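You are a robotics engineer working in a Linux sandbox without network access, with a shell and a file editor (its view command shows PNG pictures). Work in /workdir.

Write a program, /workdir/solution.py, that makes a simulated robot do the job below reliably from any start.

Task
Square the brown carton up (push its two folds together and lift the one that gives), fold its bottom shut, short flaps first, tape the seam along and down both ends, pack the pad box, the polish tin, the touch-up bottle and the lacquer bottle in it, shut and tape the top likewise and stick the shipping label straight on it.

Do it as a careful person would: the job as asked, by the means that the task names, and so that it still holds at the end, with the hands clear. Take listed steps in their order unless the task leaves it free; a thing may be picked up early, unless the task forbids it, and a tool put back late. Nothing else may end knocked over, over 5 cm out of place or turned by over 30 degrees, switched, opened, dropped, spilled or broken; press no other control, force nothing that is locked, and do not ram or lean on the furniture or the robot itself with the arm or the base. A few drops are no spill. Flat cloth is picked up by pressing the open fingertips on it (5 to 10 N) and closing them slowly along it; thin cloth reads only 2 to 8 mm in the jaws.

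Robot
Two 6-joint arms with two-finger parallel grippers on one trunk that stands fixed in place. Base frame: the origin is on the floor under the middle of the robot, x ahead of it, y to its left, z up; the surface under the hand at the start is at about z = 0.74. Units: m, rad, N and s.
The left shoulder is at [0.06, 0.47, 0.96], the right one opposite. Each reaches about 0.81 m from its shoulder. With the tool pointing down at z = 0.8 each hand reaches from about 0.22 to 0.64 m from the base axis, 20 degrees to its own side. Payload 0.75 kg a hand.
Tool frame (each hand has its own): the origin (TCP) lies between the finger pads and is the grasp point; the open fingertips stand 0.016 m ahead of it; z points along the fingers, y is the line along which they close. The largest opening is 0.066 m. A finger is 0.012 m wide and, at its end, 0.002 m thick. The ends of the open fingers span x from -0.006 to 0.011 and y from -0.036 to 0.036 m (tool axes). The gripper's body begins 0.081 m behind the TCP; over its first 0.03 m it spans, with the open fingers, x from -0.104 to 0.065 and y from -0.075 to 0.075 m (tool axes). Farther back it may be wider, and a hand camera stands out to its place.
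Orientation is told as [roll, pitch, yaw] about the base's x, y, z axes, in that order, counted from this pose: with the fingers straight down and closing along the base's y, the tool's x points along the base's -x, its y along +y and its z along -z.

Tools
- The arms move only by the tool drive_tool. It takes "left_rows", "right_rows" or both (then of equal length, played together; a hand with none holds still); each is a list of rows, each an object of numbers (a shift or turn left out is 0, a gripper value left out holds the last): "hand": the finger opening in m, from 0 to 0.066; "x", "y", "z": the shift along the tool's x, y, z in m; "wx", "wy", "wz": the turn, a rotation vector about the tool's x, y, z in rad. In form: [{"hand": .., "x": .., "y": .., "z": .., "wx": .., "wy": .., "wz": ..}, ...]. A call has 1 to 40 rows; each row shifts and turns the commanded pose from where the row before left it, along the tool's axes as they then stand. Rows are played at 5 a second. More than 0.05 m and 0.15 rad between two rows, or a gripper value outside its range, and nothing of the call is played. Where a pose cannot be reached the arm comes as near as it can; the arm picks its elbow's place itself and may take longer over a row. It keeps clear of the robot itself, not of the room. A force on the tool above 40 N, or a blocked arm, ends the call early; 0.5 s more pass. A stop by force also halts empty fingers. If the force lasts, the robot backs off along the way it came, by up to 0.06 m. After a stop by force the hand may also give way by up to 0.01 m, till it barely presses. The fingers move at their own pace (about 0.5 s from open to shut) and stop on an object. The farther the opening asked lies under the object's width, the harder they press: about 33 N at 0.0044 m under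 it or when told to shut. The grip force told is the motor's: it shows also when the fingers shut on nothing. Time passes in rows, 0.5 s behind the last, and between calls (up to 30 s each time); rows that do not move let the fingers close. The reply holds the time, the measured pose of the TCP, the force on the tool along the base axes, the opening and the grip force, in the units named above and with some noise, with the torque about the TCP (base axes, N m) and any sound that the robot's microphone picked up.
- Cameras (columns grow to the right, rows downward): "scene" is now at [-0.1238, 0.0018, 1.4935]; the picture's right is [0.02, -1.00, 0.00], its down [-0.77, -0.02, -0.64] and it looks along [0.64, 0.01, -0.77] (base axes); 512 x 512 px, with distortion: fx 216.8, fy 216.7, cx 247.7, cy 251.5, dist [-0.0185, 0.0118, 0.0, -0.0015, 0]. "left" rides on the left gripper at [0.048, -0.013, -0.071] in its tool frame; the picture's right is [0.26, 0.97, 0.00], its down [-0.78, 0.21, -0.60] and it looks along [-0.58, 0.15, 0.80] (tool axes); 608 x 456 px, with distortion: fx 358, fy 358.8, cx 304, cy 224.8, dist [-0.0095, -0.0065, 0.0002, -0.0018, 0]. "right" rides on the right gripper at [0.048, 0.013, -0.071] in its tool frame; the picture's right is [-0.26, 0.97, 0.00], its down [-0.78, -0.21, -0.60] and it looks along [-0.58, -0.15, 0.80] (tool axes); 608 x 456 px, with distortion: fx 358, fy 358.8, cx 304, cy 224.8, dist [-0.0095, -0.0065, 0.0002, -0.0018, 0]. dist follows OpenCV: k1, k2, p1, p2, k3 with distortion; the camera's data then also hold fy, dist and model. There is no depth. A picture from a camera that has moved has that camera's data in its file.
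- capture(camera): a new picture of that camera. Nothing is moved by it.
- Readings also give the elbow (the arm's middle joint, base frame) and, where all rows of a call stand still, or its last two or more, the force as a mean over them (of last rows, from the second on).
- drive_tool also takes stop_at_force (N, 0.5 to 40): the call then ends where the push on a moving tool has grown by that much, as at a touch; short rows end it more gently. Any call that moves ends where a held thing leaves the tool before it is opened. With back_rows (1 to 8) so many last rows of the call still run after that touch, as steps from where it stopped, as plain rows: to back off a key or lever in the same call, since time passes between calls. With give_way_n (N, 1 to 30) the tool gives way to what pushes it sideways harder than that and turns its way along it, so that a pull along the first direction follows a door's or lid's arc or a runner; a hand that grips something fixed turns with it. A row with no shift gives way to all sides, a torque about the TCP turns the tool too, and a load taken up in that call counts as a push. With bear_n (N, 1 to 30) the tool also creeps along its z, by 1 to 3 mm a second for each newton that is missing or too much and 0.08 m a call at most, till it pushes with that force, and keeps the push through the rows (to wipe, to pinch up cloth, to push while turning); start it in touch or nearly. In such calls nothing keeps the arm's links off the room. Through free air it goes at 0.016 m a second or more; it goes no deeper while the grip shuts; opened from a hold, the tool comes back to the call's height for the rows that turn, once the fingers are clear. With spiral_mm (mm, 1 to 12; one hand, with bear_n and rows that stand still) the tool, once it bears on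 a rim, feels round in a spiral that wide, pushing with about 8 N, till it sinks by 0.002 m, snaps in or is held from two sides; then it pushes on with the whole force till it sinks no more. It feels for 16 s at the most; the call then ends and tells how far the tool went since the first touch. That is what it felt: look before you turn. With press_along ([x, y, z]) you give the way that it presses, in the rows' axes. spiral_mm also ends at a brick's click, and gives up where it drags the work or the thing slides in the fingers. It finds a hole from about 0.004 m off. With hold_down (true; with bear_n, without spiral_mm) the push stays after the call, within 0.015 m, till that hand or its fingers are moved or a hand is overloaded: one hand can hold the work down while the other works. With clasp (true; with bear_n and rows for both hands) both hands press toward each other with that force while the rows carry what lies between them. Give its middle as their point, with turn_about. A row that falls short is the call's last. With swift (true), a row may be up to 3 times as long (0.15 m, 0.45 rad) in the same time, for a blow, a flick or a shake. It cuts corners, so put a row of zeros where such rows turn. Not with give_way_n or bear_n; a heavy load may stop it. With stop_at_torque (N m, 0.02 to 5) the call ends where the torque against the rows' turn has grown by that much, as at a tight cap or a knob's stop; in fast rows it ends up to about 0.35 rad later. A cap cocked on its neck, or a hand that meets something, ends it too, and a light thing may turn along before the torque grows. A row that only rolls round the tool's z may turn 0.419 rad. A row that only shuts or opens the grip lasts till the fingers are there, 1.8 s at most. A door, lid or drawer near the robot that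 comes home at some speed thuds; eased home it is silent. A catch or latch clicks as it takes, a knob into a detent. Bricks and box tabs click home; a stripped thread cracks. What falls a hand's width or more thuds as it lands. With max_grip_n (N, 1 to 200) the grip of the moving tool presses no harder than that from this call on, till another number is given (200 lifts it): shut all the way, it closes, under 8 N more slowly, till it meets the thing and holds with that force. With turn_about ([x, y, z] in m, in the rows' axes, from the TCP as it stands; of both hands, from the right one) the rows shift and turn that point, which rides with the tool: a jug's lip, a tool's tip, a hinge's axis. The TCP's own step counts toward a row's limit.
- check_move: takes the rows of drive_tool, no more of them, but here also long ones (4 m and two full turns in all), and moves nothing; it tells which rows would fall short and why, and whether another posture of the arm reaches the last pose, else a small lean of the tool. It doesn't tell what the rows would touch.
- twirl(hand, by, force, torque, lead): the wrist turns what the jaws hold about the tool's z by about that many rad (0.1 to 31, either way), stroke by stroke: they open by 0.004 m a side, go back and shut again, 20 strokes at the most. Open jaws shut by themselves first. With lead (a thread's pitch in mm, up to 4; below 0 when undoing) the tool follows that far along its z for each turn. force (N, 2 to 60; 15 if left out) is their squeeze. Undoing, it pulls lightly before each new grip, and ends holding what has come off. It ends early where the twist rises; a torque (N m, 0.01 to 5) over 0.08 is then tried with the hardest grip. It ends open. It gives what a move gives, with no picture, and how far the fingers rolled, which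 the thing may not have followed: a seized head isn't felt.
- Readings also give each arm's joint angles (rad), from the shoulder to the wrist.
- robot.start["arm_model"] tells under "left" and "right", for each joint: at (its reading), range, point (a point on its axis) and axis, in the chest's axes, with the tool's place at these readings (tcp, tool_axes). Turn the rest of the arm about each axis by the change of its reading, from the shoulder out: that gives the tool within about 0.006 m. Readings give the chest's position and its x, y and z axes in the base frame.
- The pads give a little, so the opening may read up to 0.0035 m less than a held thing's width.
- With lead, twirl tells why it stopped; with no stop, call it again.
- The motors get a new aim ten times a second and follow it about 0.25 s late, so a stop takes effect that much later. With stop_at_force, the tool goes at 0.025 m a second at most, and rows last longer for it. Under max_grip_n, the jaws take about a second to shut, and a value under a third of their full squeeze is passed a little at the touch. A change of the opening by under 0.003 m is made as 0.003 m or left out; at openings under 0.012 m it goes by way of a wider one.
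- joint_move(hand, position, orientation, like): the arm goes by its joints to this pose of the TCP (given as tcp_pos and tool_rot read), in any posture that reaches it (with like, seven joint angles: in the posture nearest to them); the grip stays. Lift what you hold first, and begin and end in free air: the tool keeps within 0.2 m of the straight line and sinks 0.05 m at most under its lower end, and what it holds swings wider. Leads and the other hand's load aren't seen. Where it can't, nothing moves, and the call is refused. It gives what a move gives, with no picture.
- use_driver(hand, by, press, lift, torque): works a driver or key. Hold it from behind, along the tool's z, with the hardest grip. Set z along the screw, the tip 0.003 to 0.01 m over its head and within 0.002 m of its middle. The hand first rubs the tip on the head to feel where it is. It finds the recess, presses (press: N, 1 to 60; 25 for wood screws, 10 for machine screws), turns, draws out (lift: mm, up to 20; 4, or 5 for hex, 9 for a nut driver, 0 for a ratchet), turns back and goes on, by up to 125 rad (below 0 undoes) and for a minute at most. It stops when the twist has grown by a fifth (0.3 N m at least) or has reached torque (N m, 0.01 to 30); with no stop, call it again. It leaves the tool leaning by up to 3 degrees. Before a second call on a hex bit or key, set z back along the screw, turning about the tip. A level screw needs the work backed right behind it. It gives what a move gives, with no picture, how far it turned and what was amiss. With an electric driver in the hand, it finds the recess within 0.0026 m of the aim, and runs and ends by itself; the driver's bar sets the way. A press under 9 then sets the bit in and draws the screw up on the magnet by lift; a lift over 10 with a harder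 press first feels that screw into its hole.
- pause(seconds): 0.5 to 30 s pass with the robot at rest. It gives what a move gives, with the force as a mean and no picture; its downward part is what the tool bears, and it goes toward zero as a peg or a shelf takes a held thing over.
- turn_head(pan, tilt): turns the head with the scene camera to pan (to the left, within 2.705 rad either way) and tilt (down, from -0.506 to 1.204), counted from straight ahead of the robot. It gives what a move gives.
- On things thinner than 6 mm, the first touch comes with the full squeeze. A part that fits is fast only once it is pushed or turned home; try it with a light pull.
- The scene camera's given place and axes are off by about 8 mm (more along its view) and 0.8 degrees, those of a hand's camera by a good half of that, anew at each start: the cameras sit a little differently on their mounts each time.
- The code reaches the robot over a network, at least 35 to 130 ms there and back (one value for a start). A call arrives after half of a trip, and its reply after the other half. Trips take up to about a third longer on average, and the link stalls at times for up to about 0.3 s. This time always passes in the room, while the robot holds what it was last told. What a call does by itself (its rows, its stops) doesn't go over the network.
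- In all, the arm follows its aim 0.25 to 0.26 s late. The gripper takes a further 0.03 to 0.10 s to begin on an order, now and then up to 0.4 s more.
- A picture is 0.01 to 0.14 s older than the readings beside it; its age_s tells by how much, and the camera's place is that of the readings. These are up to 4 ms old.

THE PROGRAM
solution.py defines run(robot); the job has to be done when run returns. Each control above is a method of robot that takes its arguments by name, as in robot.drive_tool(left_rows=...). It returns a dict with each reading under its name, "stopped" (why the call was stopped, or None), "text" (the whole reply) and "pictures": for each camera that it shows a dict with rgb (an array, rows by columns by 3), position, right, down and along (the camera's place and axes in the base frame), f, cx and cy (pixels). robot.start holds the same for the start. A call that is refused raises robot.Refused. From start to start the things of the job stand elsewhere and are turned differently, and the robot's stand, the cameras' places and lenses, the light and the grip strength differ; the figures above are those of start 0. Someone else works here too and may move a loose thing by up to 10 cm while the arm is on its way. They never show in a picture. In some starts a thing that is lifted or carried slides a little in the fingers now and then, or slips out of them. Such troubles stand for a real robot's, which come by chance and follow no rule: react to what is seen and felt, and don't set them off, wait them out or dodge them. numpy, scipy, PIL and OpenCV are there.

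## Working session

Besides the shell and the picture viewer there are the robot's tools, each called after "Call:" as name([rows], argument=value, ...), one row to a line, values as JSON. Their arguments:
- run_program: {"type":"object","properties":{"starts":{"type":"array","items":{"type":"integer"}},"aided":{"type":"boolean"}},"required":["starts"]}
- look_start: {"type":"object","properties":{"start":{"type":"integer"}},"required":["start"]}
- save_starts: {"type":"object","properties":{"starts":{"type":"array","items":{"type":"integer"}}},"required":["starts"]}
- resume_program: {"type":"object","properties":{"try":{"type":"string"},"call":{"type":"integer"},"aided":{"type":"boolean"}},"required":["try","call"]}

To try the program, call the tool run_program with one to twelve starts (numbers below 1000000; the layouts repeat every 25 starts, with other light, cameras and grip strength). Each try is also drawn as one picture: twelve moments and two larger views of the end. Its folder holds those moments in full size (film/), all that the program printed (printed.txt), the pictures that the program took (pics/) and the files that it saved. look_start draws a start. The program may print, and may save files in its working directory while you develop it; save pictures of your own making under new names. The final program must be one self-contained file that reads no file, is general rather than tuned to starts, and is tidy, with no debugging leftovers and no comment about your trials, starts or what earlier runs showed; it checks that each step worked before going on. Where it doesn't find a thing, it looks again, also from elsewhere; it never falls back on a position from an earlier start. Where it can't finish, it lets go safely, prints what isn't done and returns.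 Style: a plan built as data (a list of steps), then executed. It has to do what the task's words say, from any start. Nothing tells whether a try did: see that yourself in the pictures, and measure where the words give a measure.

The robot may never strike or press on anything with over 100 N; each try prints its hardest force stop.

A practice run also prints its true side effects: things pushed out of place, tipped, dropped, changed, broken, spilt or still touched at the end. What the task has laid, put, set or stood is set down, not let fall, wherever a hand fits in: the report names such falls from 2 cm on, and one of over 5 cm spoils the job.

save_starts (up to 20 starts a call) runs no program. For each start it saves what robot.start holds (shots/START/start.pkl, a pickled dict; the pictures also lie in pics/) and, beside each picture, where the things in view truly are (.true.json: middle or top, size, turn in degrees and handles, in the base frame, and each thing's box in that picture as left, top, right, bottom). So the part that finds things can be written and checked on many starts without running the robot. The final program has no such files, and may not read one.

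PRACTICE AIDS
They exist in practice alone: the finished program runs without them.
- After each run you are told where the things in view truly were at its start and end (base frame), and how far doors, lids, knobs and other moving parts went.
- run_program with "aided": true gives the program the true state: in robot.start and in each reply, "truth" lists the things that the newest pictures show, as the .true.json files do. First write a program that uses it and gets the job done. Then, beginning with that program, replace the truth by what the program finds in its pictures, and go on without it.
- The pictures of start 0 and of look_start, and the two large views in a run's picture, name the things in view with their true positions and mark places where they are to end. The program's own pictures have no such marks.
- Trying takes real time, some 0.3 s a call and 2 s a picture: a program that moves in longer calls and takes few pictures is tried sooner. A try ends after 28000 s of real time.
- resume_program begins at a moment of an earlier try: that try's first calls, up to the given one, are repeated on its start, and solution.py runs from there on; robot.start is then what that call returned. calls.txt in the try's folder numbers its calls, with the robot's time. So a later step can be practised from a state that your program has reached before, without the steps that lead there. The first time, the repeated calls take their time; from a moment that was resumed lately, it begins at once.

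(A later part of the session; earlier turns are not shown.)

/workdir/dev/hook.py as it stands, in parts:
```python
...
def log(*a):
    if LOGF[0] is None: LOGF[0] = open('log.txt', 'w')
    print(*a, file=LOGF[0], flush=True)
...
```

```bash
cd /workdir && cat > /tmp/rs.py <<'E'
import glob,re
for d in sorted(glob.glob('/workdir/runs/08[79]_start*')):
    L=open(d+'/log.txt').read().split('\n'); out=[]; last=None; pend=None; worst=0
    for l in L:
        if l.startswith('## tape'): out.append('|'+l[12:15]); last=None
        m=re.search(r'roll ([-\d.]+),([-\d.]+),[\d.]+,([-\d.]+),([-\d.]+) .*ROLLER \((-?\d+) (-?\d+) (-?\d+)\) pitch (-?\d+) roll (-?\d+).*mine \((-?\d+) (-?\d+) (-?\d+)',l)
        if m:
            g=[float(x) for x in m.groups()]; disc=g[5]-g[10]
            if pend and last: 
                where='W' if last[2]>3 else 'F' if last[2]<-3 else 'L' if last[3]<-3 else None
                if where: out.append('%s%d:%+.2f(%d>%d)'%(where,last[0]*1e3,pend[1],last[5]-last[10],disc))
            pend=None; last=g
        m=re.search(r'measure_grasp sup [\d.]+ seen \d+ \[(.*)\]',l)
        if m: pend=[float(x) for x in m.group(1).split()]
        if 'FAIL #' in l and 'tape' in l: out.append('FAIL')
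    print(d[-11:].replace('_start',' '),' '.join(out)[:420])
E
python /tmp/rs.py
```

```text
087 51 |bot L-76:+0.01(1>4) |top L-76:+0.00(5>4)
087 52 |bot L-76:+0.01(-1>3) |top L-76:+0.01(4>10)
087 53 |bot L-76:-0.00(4>2) |top L-76:+0.00(2>3)
087 54 |bot L-76:+0.00(1>4) |top L-76:-0.00(2>4)
087 56 |bot FAIL L-76:+0.01(3>8) |top FAIL FAIL FAIL FAIL
087 57 |bot L-76:+0.01(0>2) F115:+0.04(2>7) |top L-76:-0.00(2>3) L-15:-0.00(3>1)
087 59 |bot W-115:+0.02(-1>1) W-115:+0.01(1>2) L-76:-0.01(2>7) |top L-76:+0.00(5>6)
087 60 |bot W-115:+0.02(-1>5) L-76:-0.02(2>0) |top W-115:+0.01(4>7) W-115:+0.01(6>10) L-76:-0.03(8>3)
087 61 |bot FAIL FAIL FAIL FAIL
087 66 |bot L-76:+0.00(-2>-3) |top L-76:-0.01(-1>1)
087 67 |bot L-76:+0.02(-1>2) |top L-76:-0.01(7>5) F115:-0.03(5>0)
087 74 |bot W-115:+0.01(0>0) L-76:-0.01(0>2) |top L-76:-0.01(2>3)
089 55 |bot W-115:+0.08(-3>11) L-76:-0.08(10>3) |top W-115:+0.03(2>7) W-115:+0.11(9>24) L-76:-0.09(22>14) L-66:-0.05(21>20) L-66:-0.02(26>32) L-66:-0.06(37>27) L-40:-0.10(30>30) L-40:-0.07(44>48) FAIL L-40:-0.06(53>-3) W-115:+0.03(18>24) W-115:+0.04(23>29) W-115:+0.05(28>35) W-115:+0.04(35>42) W-115:+0.01(42>43) W-115:+0.01(41>41) L-76:-0.10(37>37) L-66:-0.08(39>39) L-66:-0.06(42>49) L-66:-0.11(68>61) FAIL L-66:-0.06(73>-2)
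089 56 |bot W-115:+0.01(2>5) W-115:+0.00(6>7) L-76:-0.00(3>6) |top L-76:+0.01(2>4)
089 58 |bot L-76:-0.01(0>5) |top L-76:-0.01(6>6)
089 61 |bot W-115:+0.01(3>6) W-115:+0.00(4>5) L-76:+0.00(3>1) F115:-0.09(3>-7) |top W-115:+0.01(4>7) L-76:-0.01(6>7)
089 62 |bot W-115:+0.01(5>5) W-115:+0.00(5>8) L-76:-0.01(7>9) |top W-115:+0.01(1>5) L-76:-0.01(4>2)
089 63 |bot W-115:+0.02(2>4) W-115:-0.00(6>5) L-76:-0.03(2>0) |top L-76:-0.01(0>1)
089 64 |bot L-76:-0.00(2>1) |top W-115:+0.01(5>3) L-76:-0.01(4>2)
089 65 |bot L-76:-0.00(1>3) |top L-76:+0.00(3>5)
089 68 |bot L-76:+0.00(0>3) |top L-76:+0.01(-1>4)
089 69 |bot L-76:+0.00(0>1) |top W-115:+0.01(6>6) W-115:-0.00(5>6) L-76:-0.00(4>3)
089 71 |bot L-76:-0.00(-2>-1) |top FAIL L-76:-0.00(-1>1)
089 72 |bot L-76:+0.00(1>2) |top L-76:-0.00(0>2)
```

```bash
cd /workdir && ls && wc -l src/*.py && cat src/f_tape.py
```

```text
__pycache__
build.sh
dev
mk.sh
pics
runs
shots
solution.py
src
src_068
src_077
src_078
src_081
src_084
src_085
src_086
src_087
src_089
start0
   288 src/a_base.py
   338 src/b_drive.py
   369 src/c_see.py
   367 src/c_things.py
   184 src/d_flat.py
   254 src/e_box.py
   237 src/f_tape.py
   284 src/g_goods.py
   124 src/h_label.py
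   123 src/i_plan.py
  2568 total
# ---------------------------------------------------------------- taping

def gun_grasp(x, y, z, pitch):
    return Frame(vec(x, y, z), rot_y(-math.radians(pitch)) @ HAND_DOWN @ yawed(180))


GUN_GRASP = gun_grasp(-0.187, 0.0316, -0.003, 10)       # the tool as it takes the lying gun
GUN_HANGING = gun_grasp(-0.193, 0.033, -0.007, 52)      # and once the gun has swung down to its stop
GUN_SWING = vec(0, 1, 0, 1, 0, 1)                       # the turns and shifts that the fingers leave it
GUN_BALLS = np.array([(x, y, z, 0.018) for x, y in ((0, 0), (-0.012, 0.018), (-0.035, 0.03)) for z in (-0.014, 0.014)]
                     + [(-0.105 + 0.027 * cos(a), 0.06 + 0.027 * sin(a), 0, 0.034) for a in range(0, 360, 60)]
                     + [(x, 0.0316, 0, 0.02) for x in np.linspace(-0.17, -0.283, 5)])


def gun_load(grasp):
    balls = np.c_[grasp.local(GUN_BALLS[:, :3]), GUN_BALLS[:, 3]]
    return Load(balls, 0.35, grasp.local((-0.11, 0.04, 0)), grasp.local(ZERO), reach=0.574)


def measure_grasp(job, heed=1):
    """Sees how the gun sits in the left hand, and takes over the turns and shifts that it is to `heed`.

    Returns whether the gun was seen.
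    """
    body, (_, grasp) = job.body, job.held['left']
    view, tool = job.eyes.snap('left'), body.tool('left')
    result = fit([view], lambda change: (placed(tool * nudged(grasp, change).inverse, GUN.shape), [view.frame]),
                 np.zeros(6), (0.02, 0.1, 0.02, 0.006, 0.0015, 0.006), (0.02, 0.012, 0.006, 0.003, 0.002))
    if result.support > 0.4:
        grasp = nudged(grasp, result.values * heed)
        job.held['left'], body.arms['left'].load = (GUN, grasp), gun_load(grasp)
    return result.support > 0.4


class Roller:
    """Steers the gun's roller over the carton."""

    def __init__(self, job, key):
        self.job, self.body, self.box = job, job.body, job.carton
        self.key = vec(*key)    # where it was last sent
        self.stray = ZERO       # how far the soft arm lets it stray sideways for each newton of its push
        self.aside = 0.0        # how far beside the seam it is steered

    def pose(self, _, along, height, pitch, push_along, push_up):
        """The roller at `along` and `height` from the middle of the lid, the handle raised by `pitch`."""
        seam = self.box.R[:, 0]
        x, y = -seam * cos(pitch) - UP * sin(pitch), -seam * sin(pitch) + UP * cos(pitch)
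        force = seam * push_along + UP * push_up
        place = self.box.at(along, self.aside, CARD + height) - self.stray * norm(force)
        return Way(*(Frame(place, np.c_[x, y, np.cross(x, y)]) * self.job.held['left'][1]), force=force)

    def roll(self, keys, step=0.005):
        """Goes on through these keys; returns where along the seam it has got to."""
        arm = self.body.arms['left']
        self.body.sweep(['left'], self.pose, [self.key, *keys], step)
        self.key, place, push = vec(*keys[-1]), self.body.tool('left').place(arm.load.point), norm(arm.force)
        off = place - Frame(*arm.way[:2]).place(arm.load.point)
        self.stray = ZERO
        if push > 3:
            self.stray = np.clip(off - arm.force * (off @ arm.force) / push ** 2, -0.012, 0.012) / push
        along, _, height = self.box.local(place)
        require(height > CARD + self.key[1] - 0.013, 'the roller has slipped off the lid')
        return along

    def press(self, keys):
        """Rolls from key to key.

        Where no tape is heard to come off, it looks whether the gun has swung in the fingers, and goes over that
        stretch again, harder and to either side.
        """
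        for last in keys:
            first = self.key
            self.roll([last])
            for aside, gain in ((self.aside, 1.15), (-0.007, 1.15), (0.006, 1.3)):
                if 'rip' not in self.body.sounds:
                    measure_grasp(self.job, GUN_SWING)
                    self.aside, harder = aside, vec(1, 1, 1, gain, gain)
                    self.roll([last * harder])
                    self.roll([first * harder, last * harder])
            self.key, self.aside = vec(*last), self.aside if 'rip' in self.body.sounds else 0.0
            self.body.sounds.clear()


def hold_pose(box):
    """The right hand's open fingertips on the lid, one on each long flap."""
    def pose(_, along, across, height, push):
        R = leaning(heading(box.yaw + np.interp(height, (0, 0.045), (52, 40))), 40)
        return fingertips_at(box.at(along, across, CARD + height), R, TIP_FRONT, WIDE, -UP * push)
    return pose


TAIL = 0.043
GUN_OVER = [(0.135, 0.09, 58, 0, 0), (-0.138, 0.09, 72, 0, 0), (-0.138, 0.03, 86, 0, 0), (-0.138, -0.03, 92, 0, 0)]
GUN_NEAR = [GUN_OVER[-1], (-0.13, -TAIL, 92, 0, 0)]
GUN_TO_WALL = [(-0.118, -TAIL, 92, 0, 0)]
GUN_UP_WALL = [(-0.115, -TAIL, 92, 5.5, 0), (-0.115, -0.012, 92, 5.5, 1)]
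GUN_OFF_WALL = [(-0.115, -0.004, 92, 0, 1)]
GUN_ONTO_LID = [(-0.117, 0.018, 92, 0, 1), (-0.076, 0.018, 92, 1, 0), (-0.076, 0.012, 92, 0, -7),
                (-0.076, 0.012, 92, 0, -14)]
GUN_TO_EDGE = [(along, 0.012, 92, 0, -14) for along in (-0.081, -0.088, -0.089, -0.091)]
GUN_ALONG = [(along, 0.012, np.interp(along, (-0.069, 0, 0.085), (88, 64, 39)),
              0, np.interp(along, (-0.04, 0.085), (-14, -9))) for along in np.linspace(-0.066, 0.085, 7)]
GUN_OFF_LID = [(0.1, 0.012, 35, 1, -6), (0.112, 0.01, 35, 2, 0), (0.121, 0.005, 35, 1, 0), (0.121, -0.011, 35, 0, -1)]
GUN_DOWN_WALL = [(0.115, -0.011, 35, -6.5, -1), (0.115, -TAIL + 0.003, 35, -6.5, -1)]
GUN_CUT = [(0.115, -TAIL, 58, -5, 0), (0.115, -TAIL, 58, 0, 0), (0.135, -TAIL, 58, 0, 0), (0.135, 0.03, 58, 0, 0)]
HOLD_FAR = [(0.065, 0, 0.07, 0), (0.065, 0, 0.04, 0), (0.065, 0, 0, 20)]
HOLD_ASIDE = [HOLD_FAR[-1], (0.065, 0, 0, 0), (0.065, -0.01, 0.02, 0), (-0.03, -0.16, 0.05, 0)]
HOLD_NEAR = [HOLD_ASIDE[-1], (-0.05, 0, 0.04, 0), (-0.05, 0, 0.005, 0), (-0.05, 0, 0, 0), (-0.05, 0, 0, 15)]
HOLD_AWAY = [HOLD_NEAR[-1], (-0.05, 0, 0, 0), (-0.05, 0, 0.03, 0), HOLD_ASIDE[-1]]
GUN_KEYS = GUN_OVER + GUN_NEAR + GUN_UP_WALL + GUN_ONTO_LID + GUN_ALONG + GUN_OFF_LID + GUN_CUT
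HOLD_KEYS = HOLD_FAR + HOLD_ASIDE + HOLD_NEAR + HOLD_AWAY


def handle_way(job, place):
    """The way that takes the gun where it lies; a little askew where the wrist cannot roll so far."""
    def merit(way):
        return min(0.08, job.body.arms['left'].best_track([raised(way, height) for height in (0, 0.08, 0.26)])[1])

    grasp = place * GUN_GRASP
    return max((Way(*grasp.moved(ZERO, skew)) for skew in (0, 3, -3, 6, -6, 9, -9, 12, -12)), key=merit)


def take_gun(job):
    """Takes the gun by its handle, gently at first so that it swings down to its stop as it is lifted."""
    body = job.body
    way = handle_way(job, find(job, GUN))._replace(opening=0.05)
    body.travel({'left': [raised(way, 0.08), way, raised(way, 0.26)]})
    confirm(job, GUN, 'left')
    body.glide({'left': raised(way, 0.03)})
    body.settle('left')
    body.glide({'left': way}, step=0.008)
    body.grip('left', 0.0, max_grip_n=12)
    body.wait(1)
    require(0.012 < body.opening('left') < 0.03, 'the fingers missed the tape gun')
    del body.things[GUN.name]
    job.gun_home = job.gun_home or job.places[GUN.name]
    job.held['left'] = GUN, GUN_HANGING
    body.shift('left', UP * 0.16, step=0.008)
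    body.wait(1)
    body.grip('left', 0.0, max_grip_n=200)
    body.arms['left'].load, body.arms['left'].opening = gun_load(GUN_HANGING), 0.02
    body.shift('left', UP * 0.04)
    require(measure_grasp(job), 'the tape gun has not come along')


def put_gun_back(job):
    """Lowers the gun onto its place, where it swings back to level between the loosened fingers."""
    body, place = job.body, job.gun_home
    way = handle_way(job, place)
    body.travel({'left': [raised(way, 0.22), way]}, step=0.025)
    body.glide({'left': raised(way, 0.145)}, step=0.015)
    body.arms['left'].load = EMPTY
    body.grip('left', 0.0, max_grip_n=12)
    body.glide({'left': raised(way, 0.002)}, step=0.008)
    body.grip('left', 0.05, max_grip_n=200)
    del job.held['left']
    job.gun_home = None
    job.note(GUN, place)
    body.shift('left', UP * 0.08, step=0.015)


def lay_tape(job):
    """One strip: up the near end wall, along the seam and down the far one, while the right hand holds the lid."""
    body, hold, roller = job.body, hold_pose(job.carton), Roller(job, GUN_OVER[0])
    body.approach(['left'], roller.pose, GUN_KEYS)
    roller.roll(GUN_OVER, step=0.025)
    confirm_carton(job)
    require(measure_grasp(job), 'the tape gun has slipped')
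    roller.roll(GUN_NEAR, step=0.008)
    body.settle('left')
    body.approach(['right'], hold, HOLD_KEYS)
    body.sweep(['right'], hold, HOLD_FAR, step=0.005)
    roller.roll(GUN_TO_WALL)
    body.sounds.clear()
    roller.press(GUN_UP_WALL)
    roller.roll(GUN_OFF_WALL)
    roller.roll(GUN_ONTO_LID)
    measure_grasp(job, GUN_SWING)
    for key in GUN_TO_EDGE:
        if roller.roll([key]) < -0.085:
            break
    roller.press(GUN_ALONG[:1])
    body.sweep(['right'], hold, HOLD_ASIDE, step=0.015)
    roller.press(GUN_ALONG[1:])
    body.sweep(['right'], hold, HOLD_NEAR, step=0.012)
    roller.roll(GUN_OFF_LID)
    roller.press(GUN_DOWN_WALL)
    roller.roll(GUN_CUT, step=0.006)
    body.sweep(['right'], hold, HOLD_AWAY, step=0.015)


def tape_seam(job, site):
    slide_box(job, site, 0.012, 5)
    job.body.rest('right')
    take_gun(job)
    lay_tape(job)
    job.flaps[1::2] = 90
    note_standing(job)
    put_gun_back(job)


def shows_tape(view, box, spot, normal):
    """Whether a spot of the carton has a deeper colour than the card either side of it."""
    points = box.place([vec(*spot) + (0, across, 0) for across in (-0.012, 0.012, -0.045, 0.045)])
    columns, rows = np.clip(view.project(points), 0, np.subtract(view.size, 1)).astype(int).T
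    depths = np.where(view.hidden[rows, columns], math.nan, view.saturation[rows, columns])
    return unit(view.frame.p - points[0]) @ normal > 0.2 and depths[:2].sum() > 1.22 * depths[2:].sum()


def is_taped(job):
    look(job)
    box, seam, eyes = job.carton, job.carton.R[:, 0], job.eyes
    if job.flaps[1::2].min() < 70:
        return False
    spots = [((along, 0, CARD), UP) for along in np.linspace(-0.085, 0.085, 5)]
    spots += [((end * (LENGTH / 2 + CARD), 0, -0.025), end * seam) for end in (-1, 1)]
    for slant in (0.6, 0.9, 0.4):
        eyes.go({side: eyes.near_stance(side, box.at(-INWARD[side] * 0.07, 0, 0),
                                        INWARD[side] * (seam * slant + (0, 0.4, 0)) - UP, 0.28) for side in SIDES})
        views = [eyes.snap(side) for side in SIDES]
        spots = [spot for spot in spots if not any(shows_tape(view, box, *spot) for view in views)]
        if not spots:
            return True
    return False


def return_gun(job):
    """Needed only where the gun has slipped from the hand."""
    if job.gun_home:
        take_gun(job)
        put_gun_back(job)


def is_gun_back(job):
    return job.gun_home is None
```

```bash
cd /workdir && cat src/h_label.py src/i_plan.py && cat dev/hook.py
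```

```text
# ---------------------------------------------------------------- the label

PINCH = 0.017 - LABEL_LENGTH / 2        # where along the label the fingertips hold it
LABEL_SPOT = level(0, -0.02, CARD, 180)  # its place on the lid: along the seam, and over the tape's edge


def pinch_pose(label, skew):
    """The left fingers over and under the label's near end, pitched down."""
    def pose(_, ahead, height, pitch, opening):
        axes = label.R @ yawed(skew)
        R = axes_from(axes[:, 0] * cos(pitch) - UP * sin(pitch), -axes[:, 1])
        return fingertips_at(label.at(PINCH + ahead, 0, height), R, opening=opening)
    return pose


def peeling_keys(pitch):
    return ([(-0.05, 0.03, pitch, 0.03), (-0.03, 0, pitch, 0.03)], [(-0.03, 0, pitch, 0.03), (0, 0, pitch, 0.03)],
            [(0, 0, pitch, 0), (-0.002, 0.02, pitch, 0), (0.01, 0.06, pitch, 0), (0, 0.13, pitch, 0)])


def plan_pinch(job, label):
    """The flattest pitch and the least skew with which the left hand gets at the label."""
    options = itertools.product((25, 32, 39, 46), (0, -12, 12, -24, 24))
    for pitch, skew in sorted(options, key=lambda option: option[0] + abs(option[1])):
        ways = ways_through('left', pinch_pose(label, skew), sum(peeling_keys(pitch), []))
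        track, least = job.body.arms['left'].best_track(ways)
        if least > 0.08 and all(job.body.room('left', q, 0.03, [LABEL.name]).min() > 0.008 for q in track[::6]):
            return pitch, skew
    raise Failure('the label is out of reach')


def peel_label(job):
    """Takes the label off its feeder."""
    body, label = job.body, find(job, LABEL)
    pitch, skew = job.pinch = plan_pinch(job, label)
    pose, (near, pinch, peel) = pinch_pose(label, skew), peeling_keys(pitch)
    body.approach(['left'], pose, near, pinch, peel)
    body.sweep(['left'], pose, near)
    body.settle('left')
    body.sweep(['left'], pose, pinch, step=0.005)
    body.grip('left', 0.0)
    body.wait(0.5)
    hold = label.inverse * body.tool('left')
    job.held['left'] = LABEL, hold
    body.arms['left'].load = Load(np.array([[*hold.local(ZERO), 0.055]]))
    body.sweep(['left'], pose, peel, step=0.004)


def measure_label(job):
    """How the label in the left hand is shifted and turned from where it was meant to be."""
    meant, pinch = job.body.tool('left') * job.held['left'][1].inverse, Frame(vec(PINCH, 0, 0), np.eye(3))

    def model(values):
        drooping = pinch * Frame(ZERO, turn_about((0, 1, 0), values[3])) * pinch.inverse
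        return placed(meant * drooping * level(*values[:2], 0, values[2]), label_shape()), frames_of(views)

    for direction in ((0.3, 0.6, -1), (0.6, 0.3, -1), (0, 0.8, -1)):
        views = [job.eyes.peer('right', meant.p, vec(*direction), 0.27), job.eyes.snap('scene')]
        result = fit(views, model, (0, 0, 0, 12), (0.004, 0.004, 8, 10), (0.02, 0.012, 0.006, 0.003, 0.002))
        if result.support > 0.4:
            return level(*result.values[:2], 0, result.values[2])
    forget_held(job, 'left')
    raise Failure('the label has not come along')


def smoothing_pose(spot):
    """The right hand's fingertips on the label where it lies."""
    def pose(_, along, height, push):
        return fingertips_at(spot.at(along, 0, height), leaning(-spot.R[:, 0], 30), TIP_FRONT, 0.04, -UP * push)
    return pose


def lay_label(job):
    """Lays the label on, far end first; the right hand holds that down while the left lets go, then smooths it."""
    body, spot, pitch, skew = job.body, job.carton * LABEL_SPOT, job.pinch[0] + 10, job.pinch[1]
    near = [(0.018, 0.1, pitch, 0), (0.018, 0.06, pitch, 0)]
    lay = [near[-1], (0.018, 0.048, pitch, 0), (0.009, 0.035, pitch, 0),
           (0.004, 0.02, pitch, 0), (0.001, 0.008, pitch, 0)]
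    leave = [(0.001, 0.008, pitch, 0.008), (-0.03, 0.012, pitch, 0.008), (-0.06, 0.05, pitch, 0.008)]
    hold = [(0.035, 0.05, 0), (0.035, 0.012, 0), (0.035, 0, 0), (0.035, 0, 8)]
    approach_carton(job, pinch_pose(spot, skew), near, lay, leave, sides=['left'])
    pinch, smooth = pinch_pose(spot * measure_label(job).inverse, skew), smoothing_pose(spot)
    body.sweep(['left'], pinch, near)
    body.settle('left')
    body.sweep(['left'], pinch, lay, step=0.004)
    body.arms['left'].load = EMPTY
    body.approach(['right'], smooth, hold)
    body.sweep(['right'], smooth, hold, step=0.005)
    body.grip('left', 0.008)
    del job.held['left']
    body.sweep(['left'], pinch, leave, step=0.004)
    body.rest('left')
    presses = hold[-1:]
    for before, along in itertools.pairwise(np.linspace(0.035, -0.04, 6)):
        presses += [(before, 0, 0), (before, 0.012, 0), (along, 0.012, 0), (along, 0, 0)] + [(along, 0, 10)] * 2
    body.sweep(['right'], smooth, presses + [(-0.04, 0, 0), (-0.04, 0.05, 0)])


def stick_label(job):
    if 'left' not in job.held:
        slide_box(job, LABEL_SITE, 0.015, 8)
        job.body.rest('right')
        peel_label(job)
    lay_label(job)


def is_labelled(job):
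    look(job)
    if 'left' in job.held:
        return False
    spot = job.carton * LABEL_SPOT
    sightings = (measure(LABEL._replace(shape=label_shape()), watch(job, spot.p), spot, 0.03, range(-30, 31, 5))
                 for _ in range(2))
    return any(found and abs(wrap(found.yaw - spot.yaw)) < 8 for found in sightings)


def put_label_back(job):
    pose, (near, pinch, peel) = pinch_pose(job.places[LABEL.name], job.pinch[1]), peeling_keys(job.pinch[0])
    job.body.approach(['left'], pose, peel[::-1], near[::-1])
    job.body.sweep(['left'], pose, peel[::-1], step=0.004)
    forget_held(job, 'left')
    job.body.sweep(['left'], pose, pinch[::-1] + near[:1])


# ---------------------------------------------------------------- the plan

# A step's action is tried till its check finds the work done.
Step = namedtuple('Step', 'text action check tries', defaults=(4,))


def spreading(end, site, flare):
    return Step(f"spread the {end}'s long flaps", partial(flare_long_flaps, site=site, flare=flare),
                partial(are_long_flaps_out, flare=flare))


def shutting(end, site):
    return [Step(f"fold the {end}'s short flaps", partial(fold_short_flaps, site=site), are_short_flaps_down),
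            Step(f"fold the {end}'s long flaps", partial(fold_long_flaps, site=site), are_long_flaps_down),
            Step(f'tape the {end}', partial(tape_seam, site=site), is_taped)]


def packing(good, berth):
    return Step(f'pack the {good.name}', partial(pack, good=good, berth=berth), partial(is_packed, good=good))


def clear_hands(job):
    job.body.rest(*SIDES)


def are_hands_clear(job):
    return all(job.body.tool(side).p[2] > TABLE + 0.25 for side in SIDES)


PLAN = [
    Step('find the carton and calibrate on it', calibrate, is_calibrated),
    Step('find the other things', survey, has_surveyed),
    Step('set the goods aside', set_goods_aside, are_goods_aside, tries=8),
    Step('square the carton up', square_carton, is_square, tries=9),
    Step('stand it up', stand_carton_up, is_standing),
    spreading('bottom', BOTTOM_SITE, SLIGHT_FLARE),
    *shutting('bottom', BOTTOM_SITE),
    Step('turn it over', turn_box_over, is_turned),
    spreading('top', TOP_SITE, WIDE_FLARE),
    packing(PAD_BOX, Berth(0.038, 0, 0.0075, 0, [(20, -0.02), (17, -0.023), (23, -0.018)])),
    packing(TIN, Berth(-0.036, 0, 0.0075, 0, [(-5,), (0,)])),
    packing(TOUCH_UP, Berth(-0.004, 0.043, 0.005, 90, [(15,), (10,)])),
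    packing(LACQUER, Berth(-0.004, -0.043, 0.005, -90, [(5,), (10,)])),
    *shutting('top', TOP_SITE),
    Step('stick the label on', stick_label, is_labelled),
    Step('put the tape gun back', return_gun, is_gun_back),
    Step('take the hands away', clear_hands, are_hands_clear),
]


def way_out(job, side):
    """The way that takes a hand back along its fingers, or the tape gun's roller up and off the carton's end."""
    tool = job.body.tool(side)
    back = -0.03 * tool.R[:, 2]
    if side in job.held and job.held[side][0] is GUN:
        along = job.carton.local(tool.place(job.body.arms[side].load.point))[0]
        back = job.carton.R[:, 0] * np.sign(along) * 0.025 * (abs(along) > LENGTH / 2 - 0.015)
    return Way(tool.p + back + UP * 0.02, tool.R)


def let_go(job):
    """Takes both hands off whatever they touch, and puts down a good or the gun."""
    body = job.body
    body.anchor()
    for side in SIDES:
        if side not in job.held:
            if body.opening(side) > 0.008:
                body.grip(side, min(WIDE, body.opening(side) + 0.012), max_grip_n=200)
        elif job.held[side][0] is not LABEL:
            body.grip(side, 0.0)
            if body.opening(side) < 0.008:
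                forget_held(job, side)
    touching = [side for side, arm in body.arms.items() if body.room(side, arm.q)[:-1].min() < 0.02]
    if touching:
        body.glide({side: Way(*body.tool(side)) for side in touching})
        body.glide({side: way_out(job, side) for side in touching}, step=0.008)
    for side, (thing, _) in list(job.held.items()):
        if thing is GUN:
            body.rest('right')
            put_gun_back(job)
        elif thing is not LABEL:
            set_good(job, side, job.places[thing.name], 0.06)


def give_up(job):
    if 'left' in job.held and job.held['left'][0] is LABEL:
        put_label_back(job)
    clear_hands(job)


def guarded(job, text, function):
    """The function's result; or None, with the hands made free, where it meets with trouble."""
    try:
        return function(job)
    except Failure as trouble:
        print(f'Trying to {text}: {trouble}.')
    for _ in range(3):
        try:
            let_go(job)
            break
        except Failure as trouble:
            print(f'Letting go: {trouble}.')
    return None


def carry_out(job, step):
    for job.attempt in range(step.tries):
        guarded(job, step.text, step.action)
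        verdicts = (guarded(job, step.text, step.check) for _ in range(3))
        done = next((verdict for verdict in verdicts if verdict is not None), None)
        if done or done is None:
            return done
    return False


def run(robot):
    job = Job(robot)
    for number, step in enumerate(PLAN):
        if not carry_out(job, step):
            guarded(job, 'take the hands away', give_up)
            print('Not done:', '; '.join(later.text for later in PLAN[number:]))
            return
    print('The carton is packed, taped and labelled.')
# ======== dev only
import pickle, glob, time, traceback, sys, io
np.set_printoptions(suppress=True, linewidth=200, precision=3)
LOGF = [None]; JOB = [None]; LASTFIT = [None]; WATCH = []
def log(*a):
    if LOGF[0] is None: LOGF[0] = open('log.txt', 'w')
    print(*a, file=LOGF[0], flush=True)
def short(n): return n.replace('brown carton', 'c').replace(' ', '_')
def caller(k=2, n=2):
    f, o = sys._getframe(k), []
    while f and len(o) < n:
        if f.f_code.co_name not in ('g', 'call', 'play', 'follow', 'order', 'snap', '<listcomp>', '<genexpr>'): o.append(f.f_code.co_name)
        f = f.f_back
    return '<'.join(o)
class Proxy:
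    def __init__(s, robot, n=0):
        s._r = robot; s.start = robot.start; s.Refused = robot.Refused; s.n = n; s.T = {}; s.ncap = 0; s.last = robot.start; s.seen = {}; s.note(robot.start, '')
    def note(s, r, name):
        if not r.get('truth'): return
        s.T = {short(x['name']): x for x in r['truth']}
        for k, x in s.T.items():
            if 'centre' in x and 'yaw' in x:
                o = s.seen.get(k); held = JOB[0] and any(short(t.name) in k for t, _ in JOB[0].held.values())
                if o and not held and not o[2] and (norm(vec(*o[0]['centre']) - x['centre']) > .004 or abs(o[0].get('tilt', 0) - x.get('tilt', 0)) > 8) and (k != 'c' or 'sweep' not in caller(3, 1)):
                    log('   MOVED #%d-%d' % (o[1], s.n), k, o[0]['centre'], o[0]['yaw'], '->', x['centre'], x['yaw'], 'tilt', x.get('tilt'), caller(3, 3))
                s.seen[k] = x, s.n, held
    def __getattr__(s, name):
        if name.startswith('_'): raise AttributeError(name)
        f = getattr(s._r, name)
        def call(**k):
            r = f(**k); s.n += 1; s.note(r, name)
            if name == 'capture':
                c = k['camera']; pickle.dump(dict(cam=c, tag=caller(2, 2), n=s.n, pic=r['pictures'][c], rep={a: v for a, v in s.last.items() if a not in ('pictures', 'text', 'truth')}, truth=r.get('truth')), open('cap%03d.pkl' % s.ncap, 'wb')); s.ncap += 1
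            else:
                s.last = r
                for l in r['text'].split('\n'):
                    if l and not l.startswith(('left_', 'right_', 'time:', 'chest ', 'head pan', 'left joints allow', 'right joints allow', 'stops so far', 'truth')): log('   > #%d' % s.n, l[:200], '|', caller(2, 2))
            return r
        return call
def mm(v): return '(%s)' % ' '.join('%d' % round(x * 1000) for x in v)
def carton_truth():
    t = JOB[0].body.robot.T; o = sorted('%s=%d' % (''.join(w[0] for w in n.replace('back', 'k').split('_')[1:3]), x['now']) for n, x in t.items() if 'now' in x and (abs(x['now']) > 1.5 or 'wall' in n) and 'back_wall' not in n and 'right_wall' not in n)
    if 'c_left_wall' in t and 'c_right_wall' in t and t['c_left_wall']['now'] > 45: o.append('mid' + mm((vec(*t['c_left_wall']['centre']) + t['c_right_wall']['centre']) / 2))
    if 'c' in t: o.append('c%s y%d t%d' % (mm(t['c']['centre']), t['c']['yaw'], t['c']['tilt']))
    return ' '.join(o)
def thing_truth(name):
    x = next((x for k, x in JOB[0].body.robot.T.items() if k.endswith(short(name))), None)
    if not x: return None
    if 'gun' in name: return level(*x['centre'], x['yaw']) * level(.1415, -.0505, 0, 0), x['tilt']
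    return level(*x['centre'][:2], x['foot_top_z'][0], x['yaw'] + 90 * ('label' in name)), x['tilt']
def stamp(): r = JOB[0].body.robot; return '#%d c%d' % (r.n, r.ncap)
def _wrap(name):
    f = getattr(Body, name)
    def g(self, *a, **k):
        try: return f(self, *a, **k)
        finally:
            if JOB[0] is not None and not (name == 'wait' and (a or [k.get('seconds')])[0] < 1):
                for c in WATCH: self.robot.capture(camera=c)
                log('  ', stamp(), caller(2, 1), ','.join('%.3g' % v for v in a[2][-1]) if name == 'sweep' else 'wait', carton_truth(), '| miss', *[mm(self.miss(s)) for s in SIDES], 'op', mm([self.opening(s) for s in SIDES]), roller_truth())
    setattr(Body, name, g)
_wrap('sweep'); _wrap('wait')
_fit = fit
def fit(views, model, guess, *a, **k):
    r = _fit(views, model, guess, *a, **k); who = caller(2, 1)
    if who == 'fitted' and (LASTFIT[0] is None or r.support * (r.seen > 25) >= LASTFIT[0].support): LASTFIT[0] = r
    if who != 'fitted' and JOB[0]: log('   fit', stamp(), who, 'sup %.2f seen %d' % (r.support, r.seen), r.values[:9])
    return r
_measure = measure
def measure(thing, views, guess, *a, **k):
    LASTFIT[0] = None; r = _measure(thing, views, guess, *a, **k); t = thing_truth(thing.name); f = LASTFIT[0]
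    log('   meas', stamp(), caller(2, 2), thing.name, 'sup %.2f seen %d' % (f.support, f.seen), r and '%s y%d' % (mm(r.p), r.yaw), t and ('err %s y%.1f' % (mm(r.p - t[0].p), 0 if is_round(thing) else wrap(r.yaw - t[0].yaw, 180)) if r else 'guess off %s' % mm(guess.p - t[0].p)), t and 'tilt %d' % t[1])
    return r
_hunt = hunt
def hunt(job, thing, views, **k):
    r = _hunt(job, thing, views, **k); t = thing_truth(thing.name)
    log('   hunt', stamp(), thing.name, *['%s y%d' % (mm(f.p[:2]), f.yaw) for f in r[:3]], '| true', t and '%s y%d' % (mm(t[0].p), t[0].yaw)); return r
_look = look_at_carton
def look_at_carton(job, *a):
    r = None
    try: r = _look(job, *a); return r
    finally: log('   LOOK', stamp(), mm(job.carton.p), 'y%.1f' % job.carton.yaw, None if r is None else np.round(r).astype(int), '| true', carton_truth())
_carry = carry
def carry(job, good, side, hold, goal):
    log('   carry', good.name, side, 'lean %d' % np.degrees(np.arccos(-hold.R[2, 2])), mm(job.places[good.name].p), '->', mm(goal.p)); _carry(job, good, side, hold, goal)
_let_go = let_go
def let_go(job):
    log('   LET GO', stamp(), 't=%d' % job.body.reply['time']); _let_go(job)
_print = print
class P_(pickle.Pickler):
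    def persistent_id(s, o):
        if o is EMPTY: return 'EMPTY'
        if isinstance(o, Thing): return next(k for k, v in globals().items() if v is o)
        if (isinstance(o, type) or callable(o)) and getattr(o, '__name__', None) in globals() and globals()[o.__name__] is o: return o.__name__
class U_(pickle.Unpickler):
    def persistent_load(s, n): return globals()[n]
def save(job, text):
    r = job.body.robot; job.body.robot = None; rep = job.body.reply; job.body.reply = {k: v for k, v in rep.items() if k != 'pictures'}
    with open('state_%04d_%d.pkl' % (r.n, round(rep['left_tcp_pos'][0] * 1e4) * 100000 + round(abs(rep['right_tcp_pos'][1]) * 1e4)), 'wb') as f: P_(f).dump((job, text))
    job.body.robot = r; job.body.reply = rep
def load(robot, path):
    job, text = U_(open(path, 'rb')).load(); job.body.robot = Proxy(robot, int(path.split('state_')[1][:4])); return job, text
def logged(f, kind):
    def action(job):
        try: r = f(job)
        except Failure as x:
            log('   FAIL', stamp(), str(x)[:110], '@', '>'.join(x.name for x in traceback.extract_tb(sys.exc_info()[2])[1:] if x.name not in ('g', 'require', 'call', 'order', 'play', 'follow'))); raise
        if kind and not r: log('   FAIL check', stamp())
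        return r
    return action
def carry_on(job, steps):
    for step in steps:
        save(job, step.text); log('##', step.text, stamp(), 't=%d' % job.body.reply['time'])
        if not carry_out(job, step._replace(action=logged(step.action, 0), check=logged(step.check, 1), tries=min(step.tries, TRIES))):
            print('Not done:', step.text); return False
        if step.text == UNTIL: break
    save(job, 'end'); log('## end', stamp(), 't=%d' % job.body.reply['time']); return True
def start_number():
    import os, re
    m = re.search(r'start(\d+)', os.getcwd()); return m and int(m.group(1))
def begin(robot):
    if RESUME is None: job, text = Job(Proxy(robot)), PLAN[0].text
    else:
        r = RESUME
        if isinstance(r, dict):
            st = start_number()
            if st is None:
                pic = next(iter(robot.start['pictures'].values()))
                def same(st):
                    run, call = r[st]; L = open('/workdir/runs/%03d_start%d/log.txt' % (run, st)).read(); c = int(L.split('#%d c' % call)[-1].split()[0])
                    d = pickle.load(open('/workdir/runs/%03d_start%d/cap%03d.pkl' % (run, st, c - 1), 'rb')); return norm(vec(*d['pic']['position']) - pic['position']) + abs(d['pic']['f'] - pic['f'])
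                st = min(r, key=same)
            r = r[st][0], st, r[st][1]
        job, text = load(robot, glob.glob('/workdir/runs/%03d_start%d/state_%04d_*.pkl' % r)[0]); log('resumed', r)
        for k, v in dict(attempt=0, sure=set(job.places), gun_home=None, pinch=None, stands=job.carton is not None and job.carton.p[2] > .8).items():
            if not hasattr(job, k): setattr(job, k, v)
        for a in job.body.arms.values():
            if not hasattr(a, 'rows'): a.rows = 999
    JOB[0] = job; return job, text
def run(robot):
    job, text = begin(robot); texts = [s.text for s in PLAN]
    if carry_on(job, PLAN[texts.index(FROM or text):]): print('done')
RESUME = None; FROM = None; UNTIL = None; TRIES = 9
def stepwise(n_rows, cams=()):
    """split sweeps of the named callers into short pieces, with logs"""
    play = Body.play
    def g(self, tracks, **k):
        L = max(map(len, tracks.values()))
        if not any(w in caller(2, 3) for w in SPLIT): return play(self, tracks, **k)
        for i in range(0, L, n_rows):
            play(self, {s: t[i:i + n_rows] for s, t in tracks.items()}, **k)
            for c in cams: self.robot.capture(camera=c)
            log('     .', stamp(), i, EXTRA[0]())
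    Body.play = g
SPLIT = []; EXTRA = [lambda: carton_truth() + ' | ' + ' '.join(mm(JOB[0].body.miss(s)) for s in SIDES)]
def true_box():
    t = JOB[0].body.robot.seen; T = JOB[0].body.robot.T; job = JOB[0]
    if job.carton and 'c_left_wall' in T and 'c_right_wall' in T:
        a, b = vec(*T['c_left_wall']['centre']), vec(*T['c_right_wall']['centre']); yaw = job.carton.yaw + wrap(azimuth_of(a - b) - job.carton.yaw, 180)
        job.true_box = level(*((a + b) / 2)[:2], job.carton.p[2], yaw)
    return getattr(job, 'true_box', None)
def roller_truth():
    job = JOB[0]; t = job.body.robot.T.get('red_tape_gun'); box = true_box()
    if not t or not box or 'left' not in job.held or job.held['left'][0] is not GUN or 'handles' not in t: return ''
    mine = job.body.tool('left') * job.held['left'][1].inverse
    def res(v):
        g = nudged(mine, v); return np.r_[(g.at(-.1415, .0505, 0) - t['centre']) / .0005, (g.at(-.2345, .0335, 0) - t['handles'][0]) / .0005, (np.degrees(np.arccos(g.R[2, 2])) - t['tilt']) / .5, v[:3] / .05]
    g = nudged(mine, least_squares(res, np.zeros(6)).x); L = box.inverse * g
    return 'ROLLER %s pitch %d roll %d yaw %d | mine %s' % (mm(L.p - UP * CARD), np.degrees(np.arctan2(-L.R[2, 0], -L.R[0, 0])), np.degrees(np.arcsin(L.R[2, 2])), np.degrees(np.arcsin(L.R[0, 2])), mm(job.carton.local(mine.p) - UP * CARD))
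```

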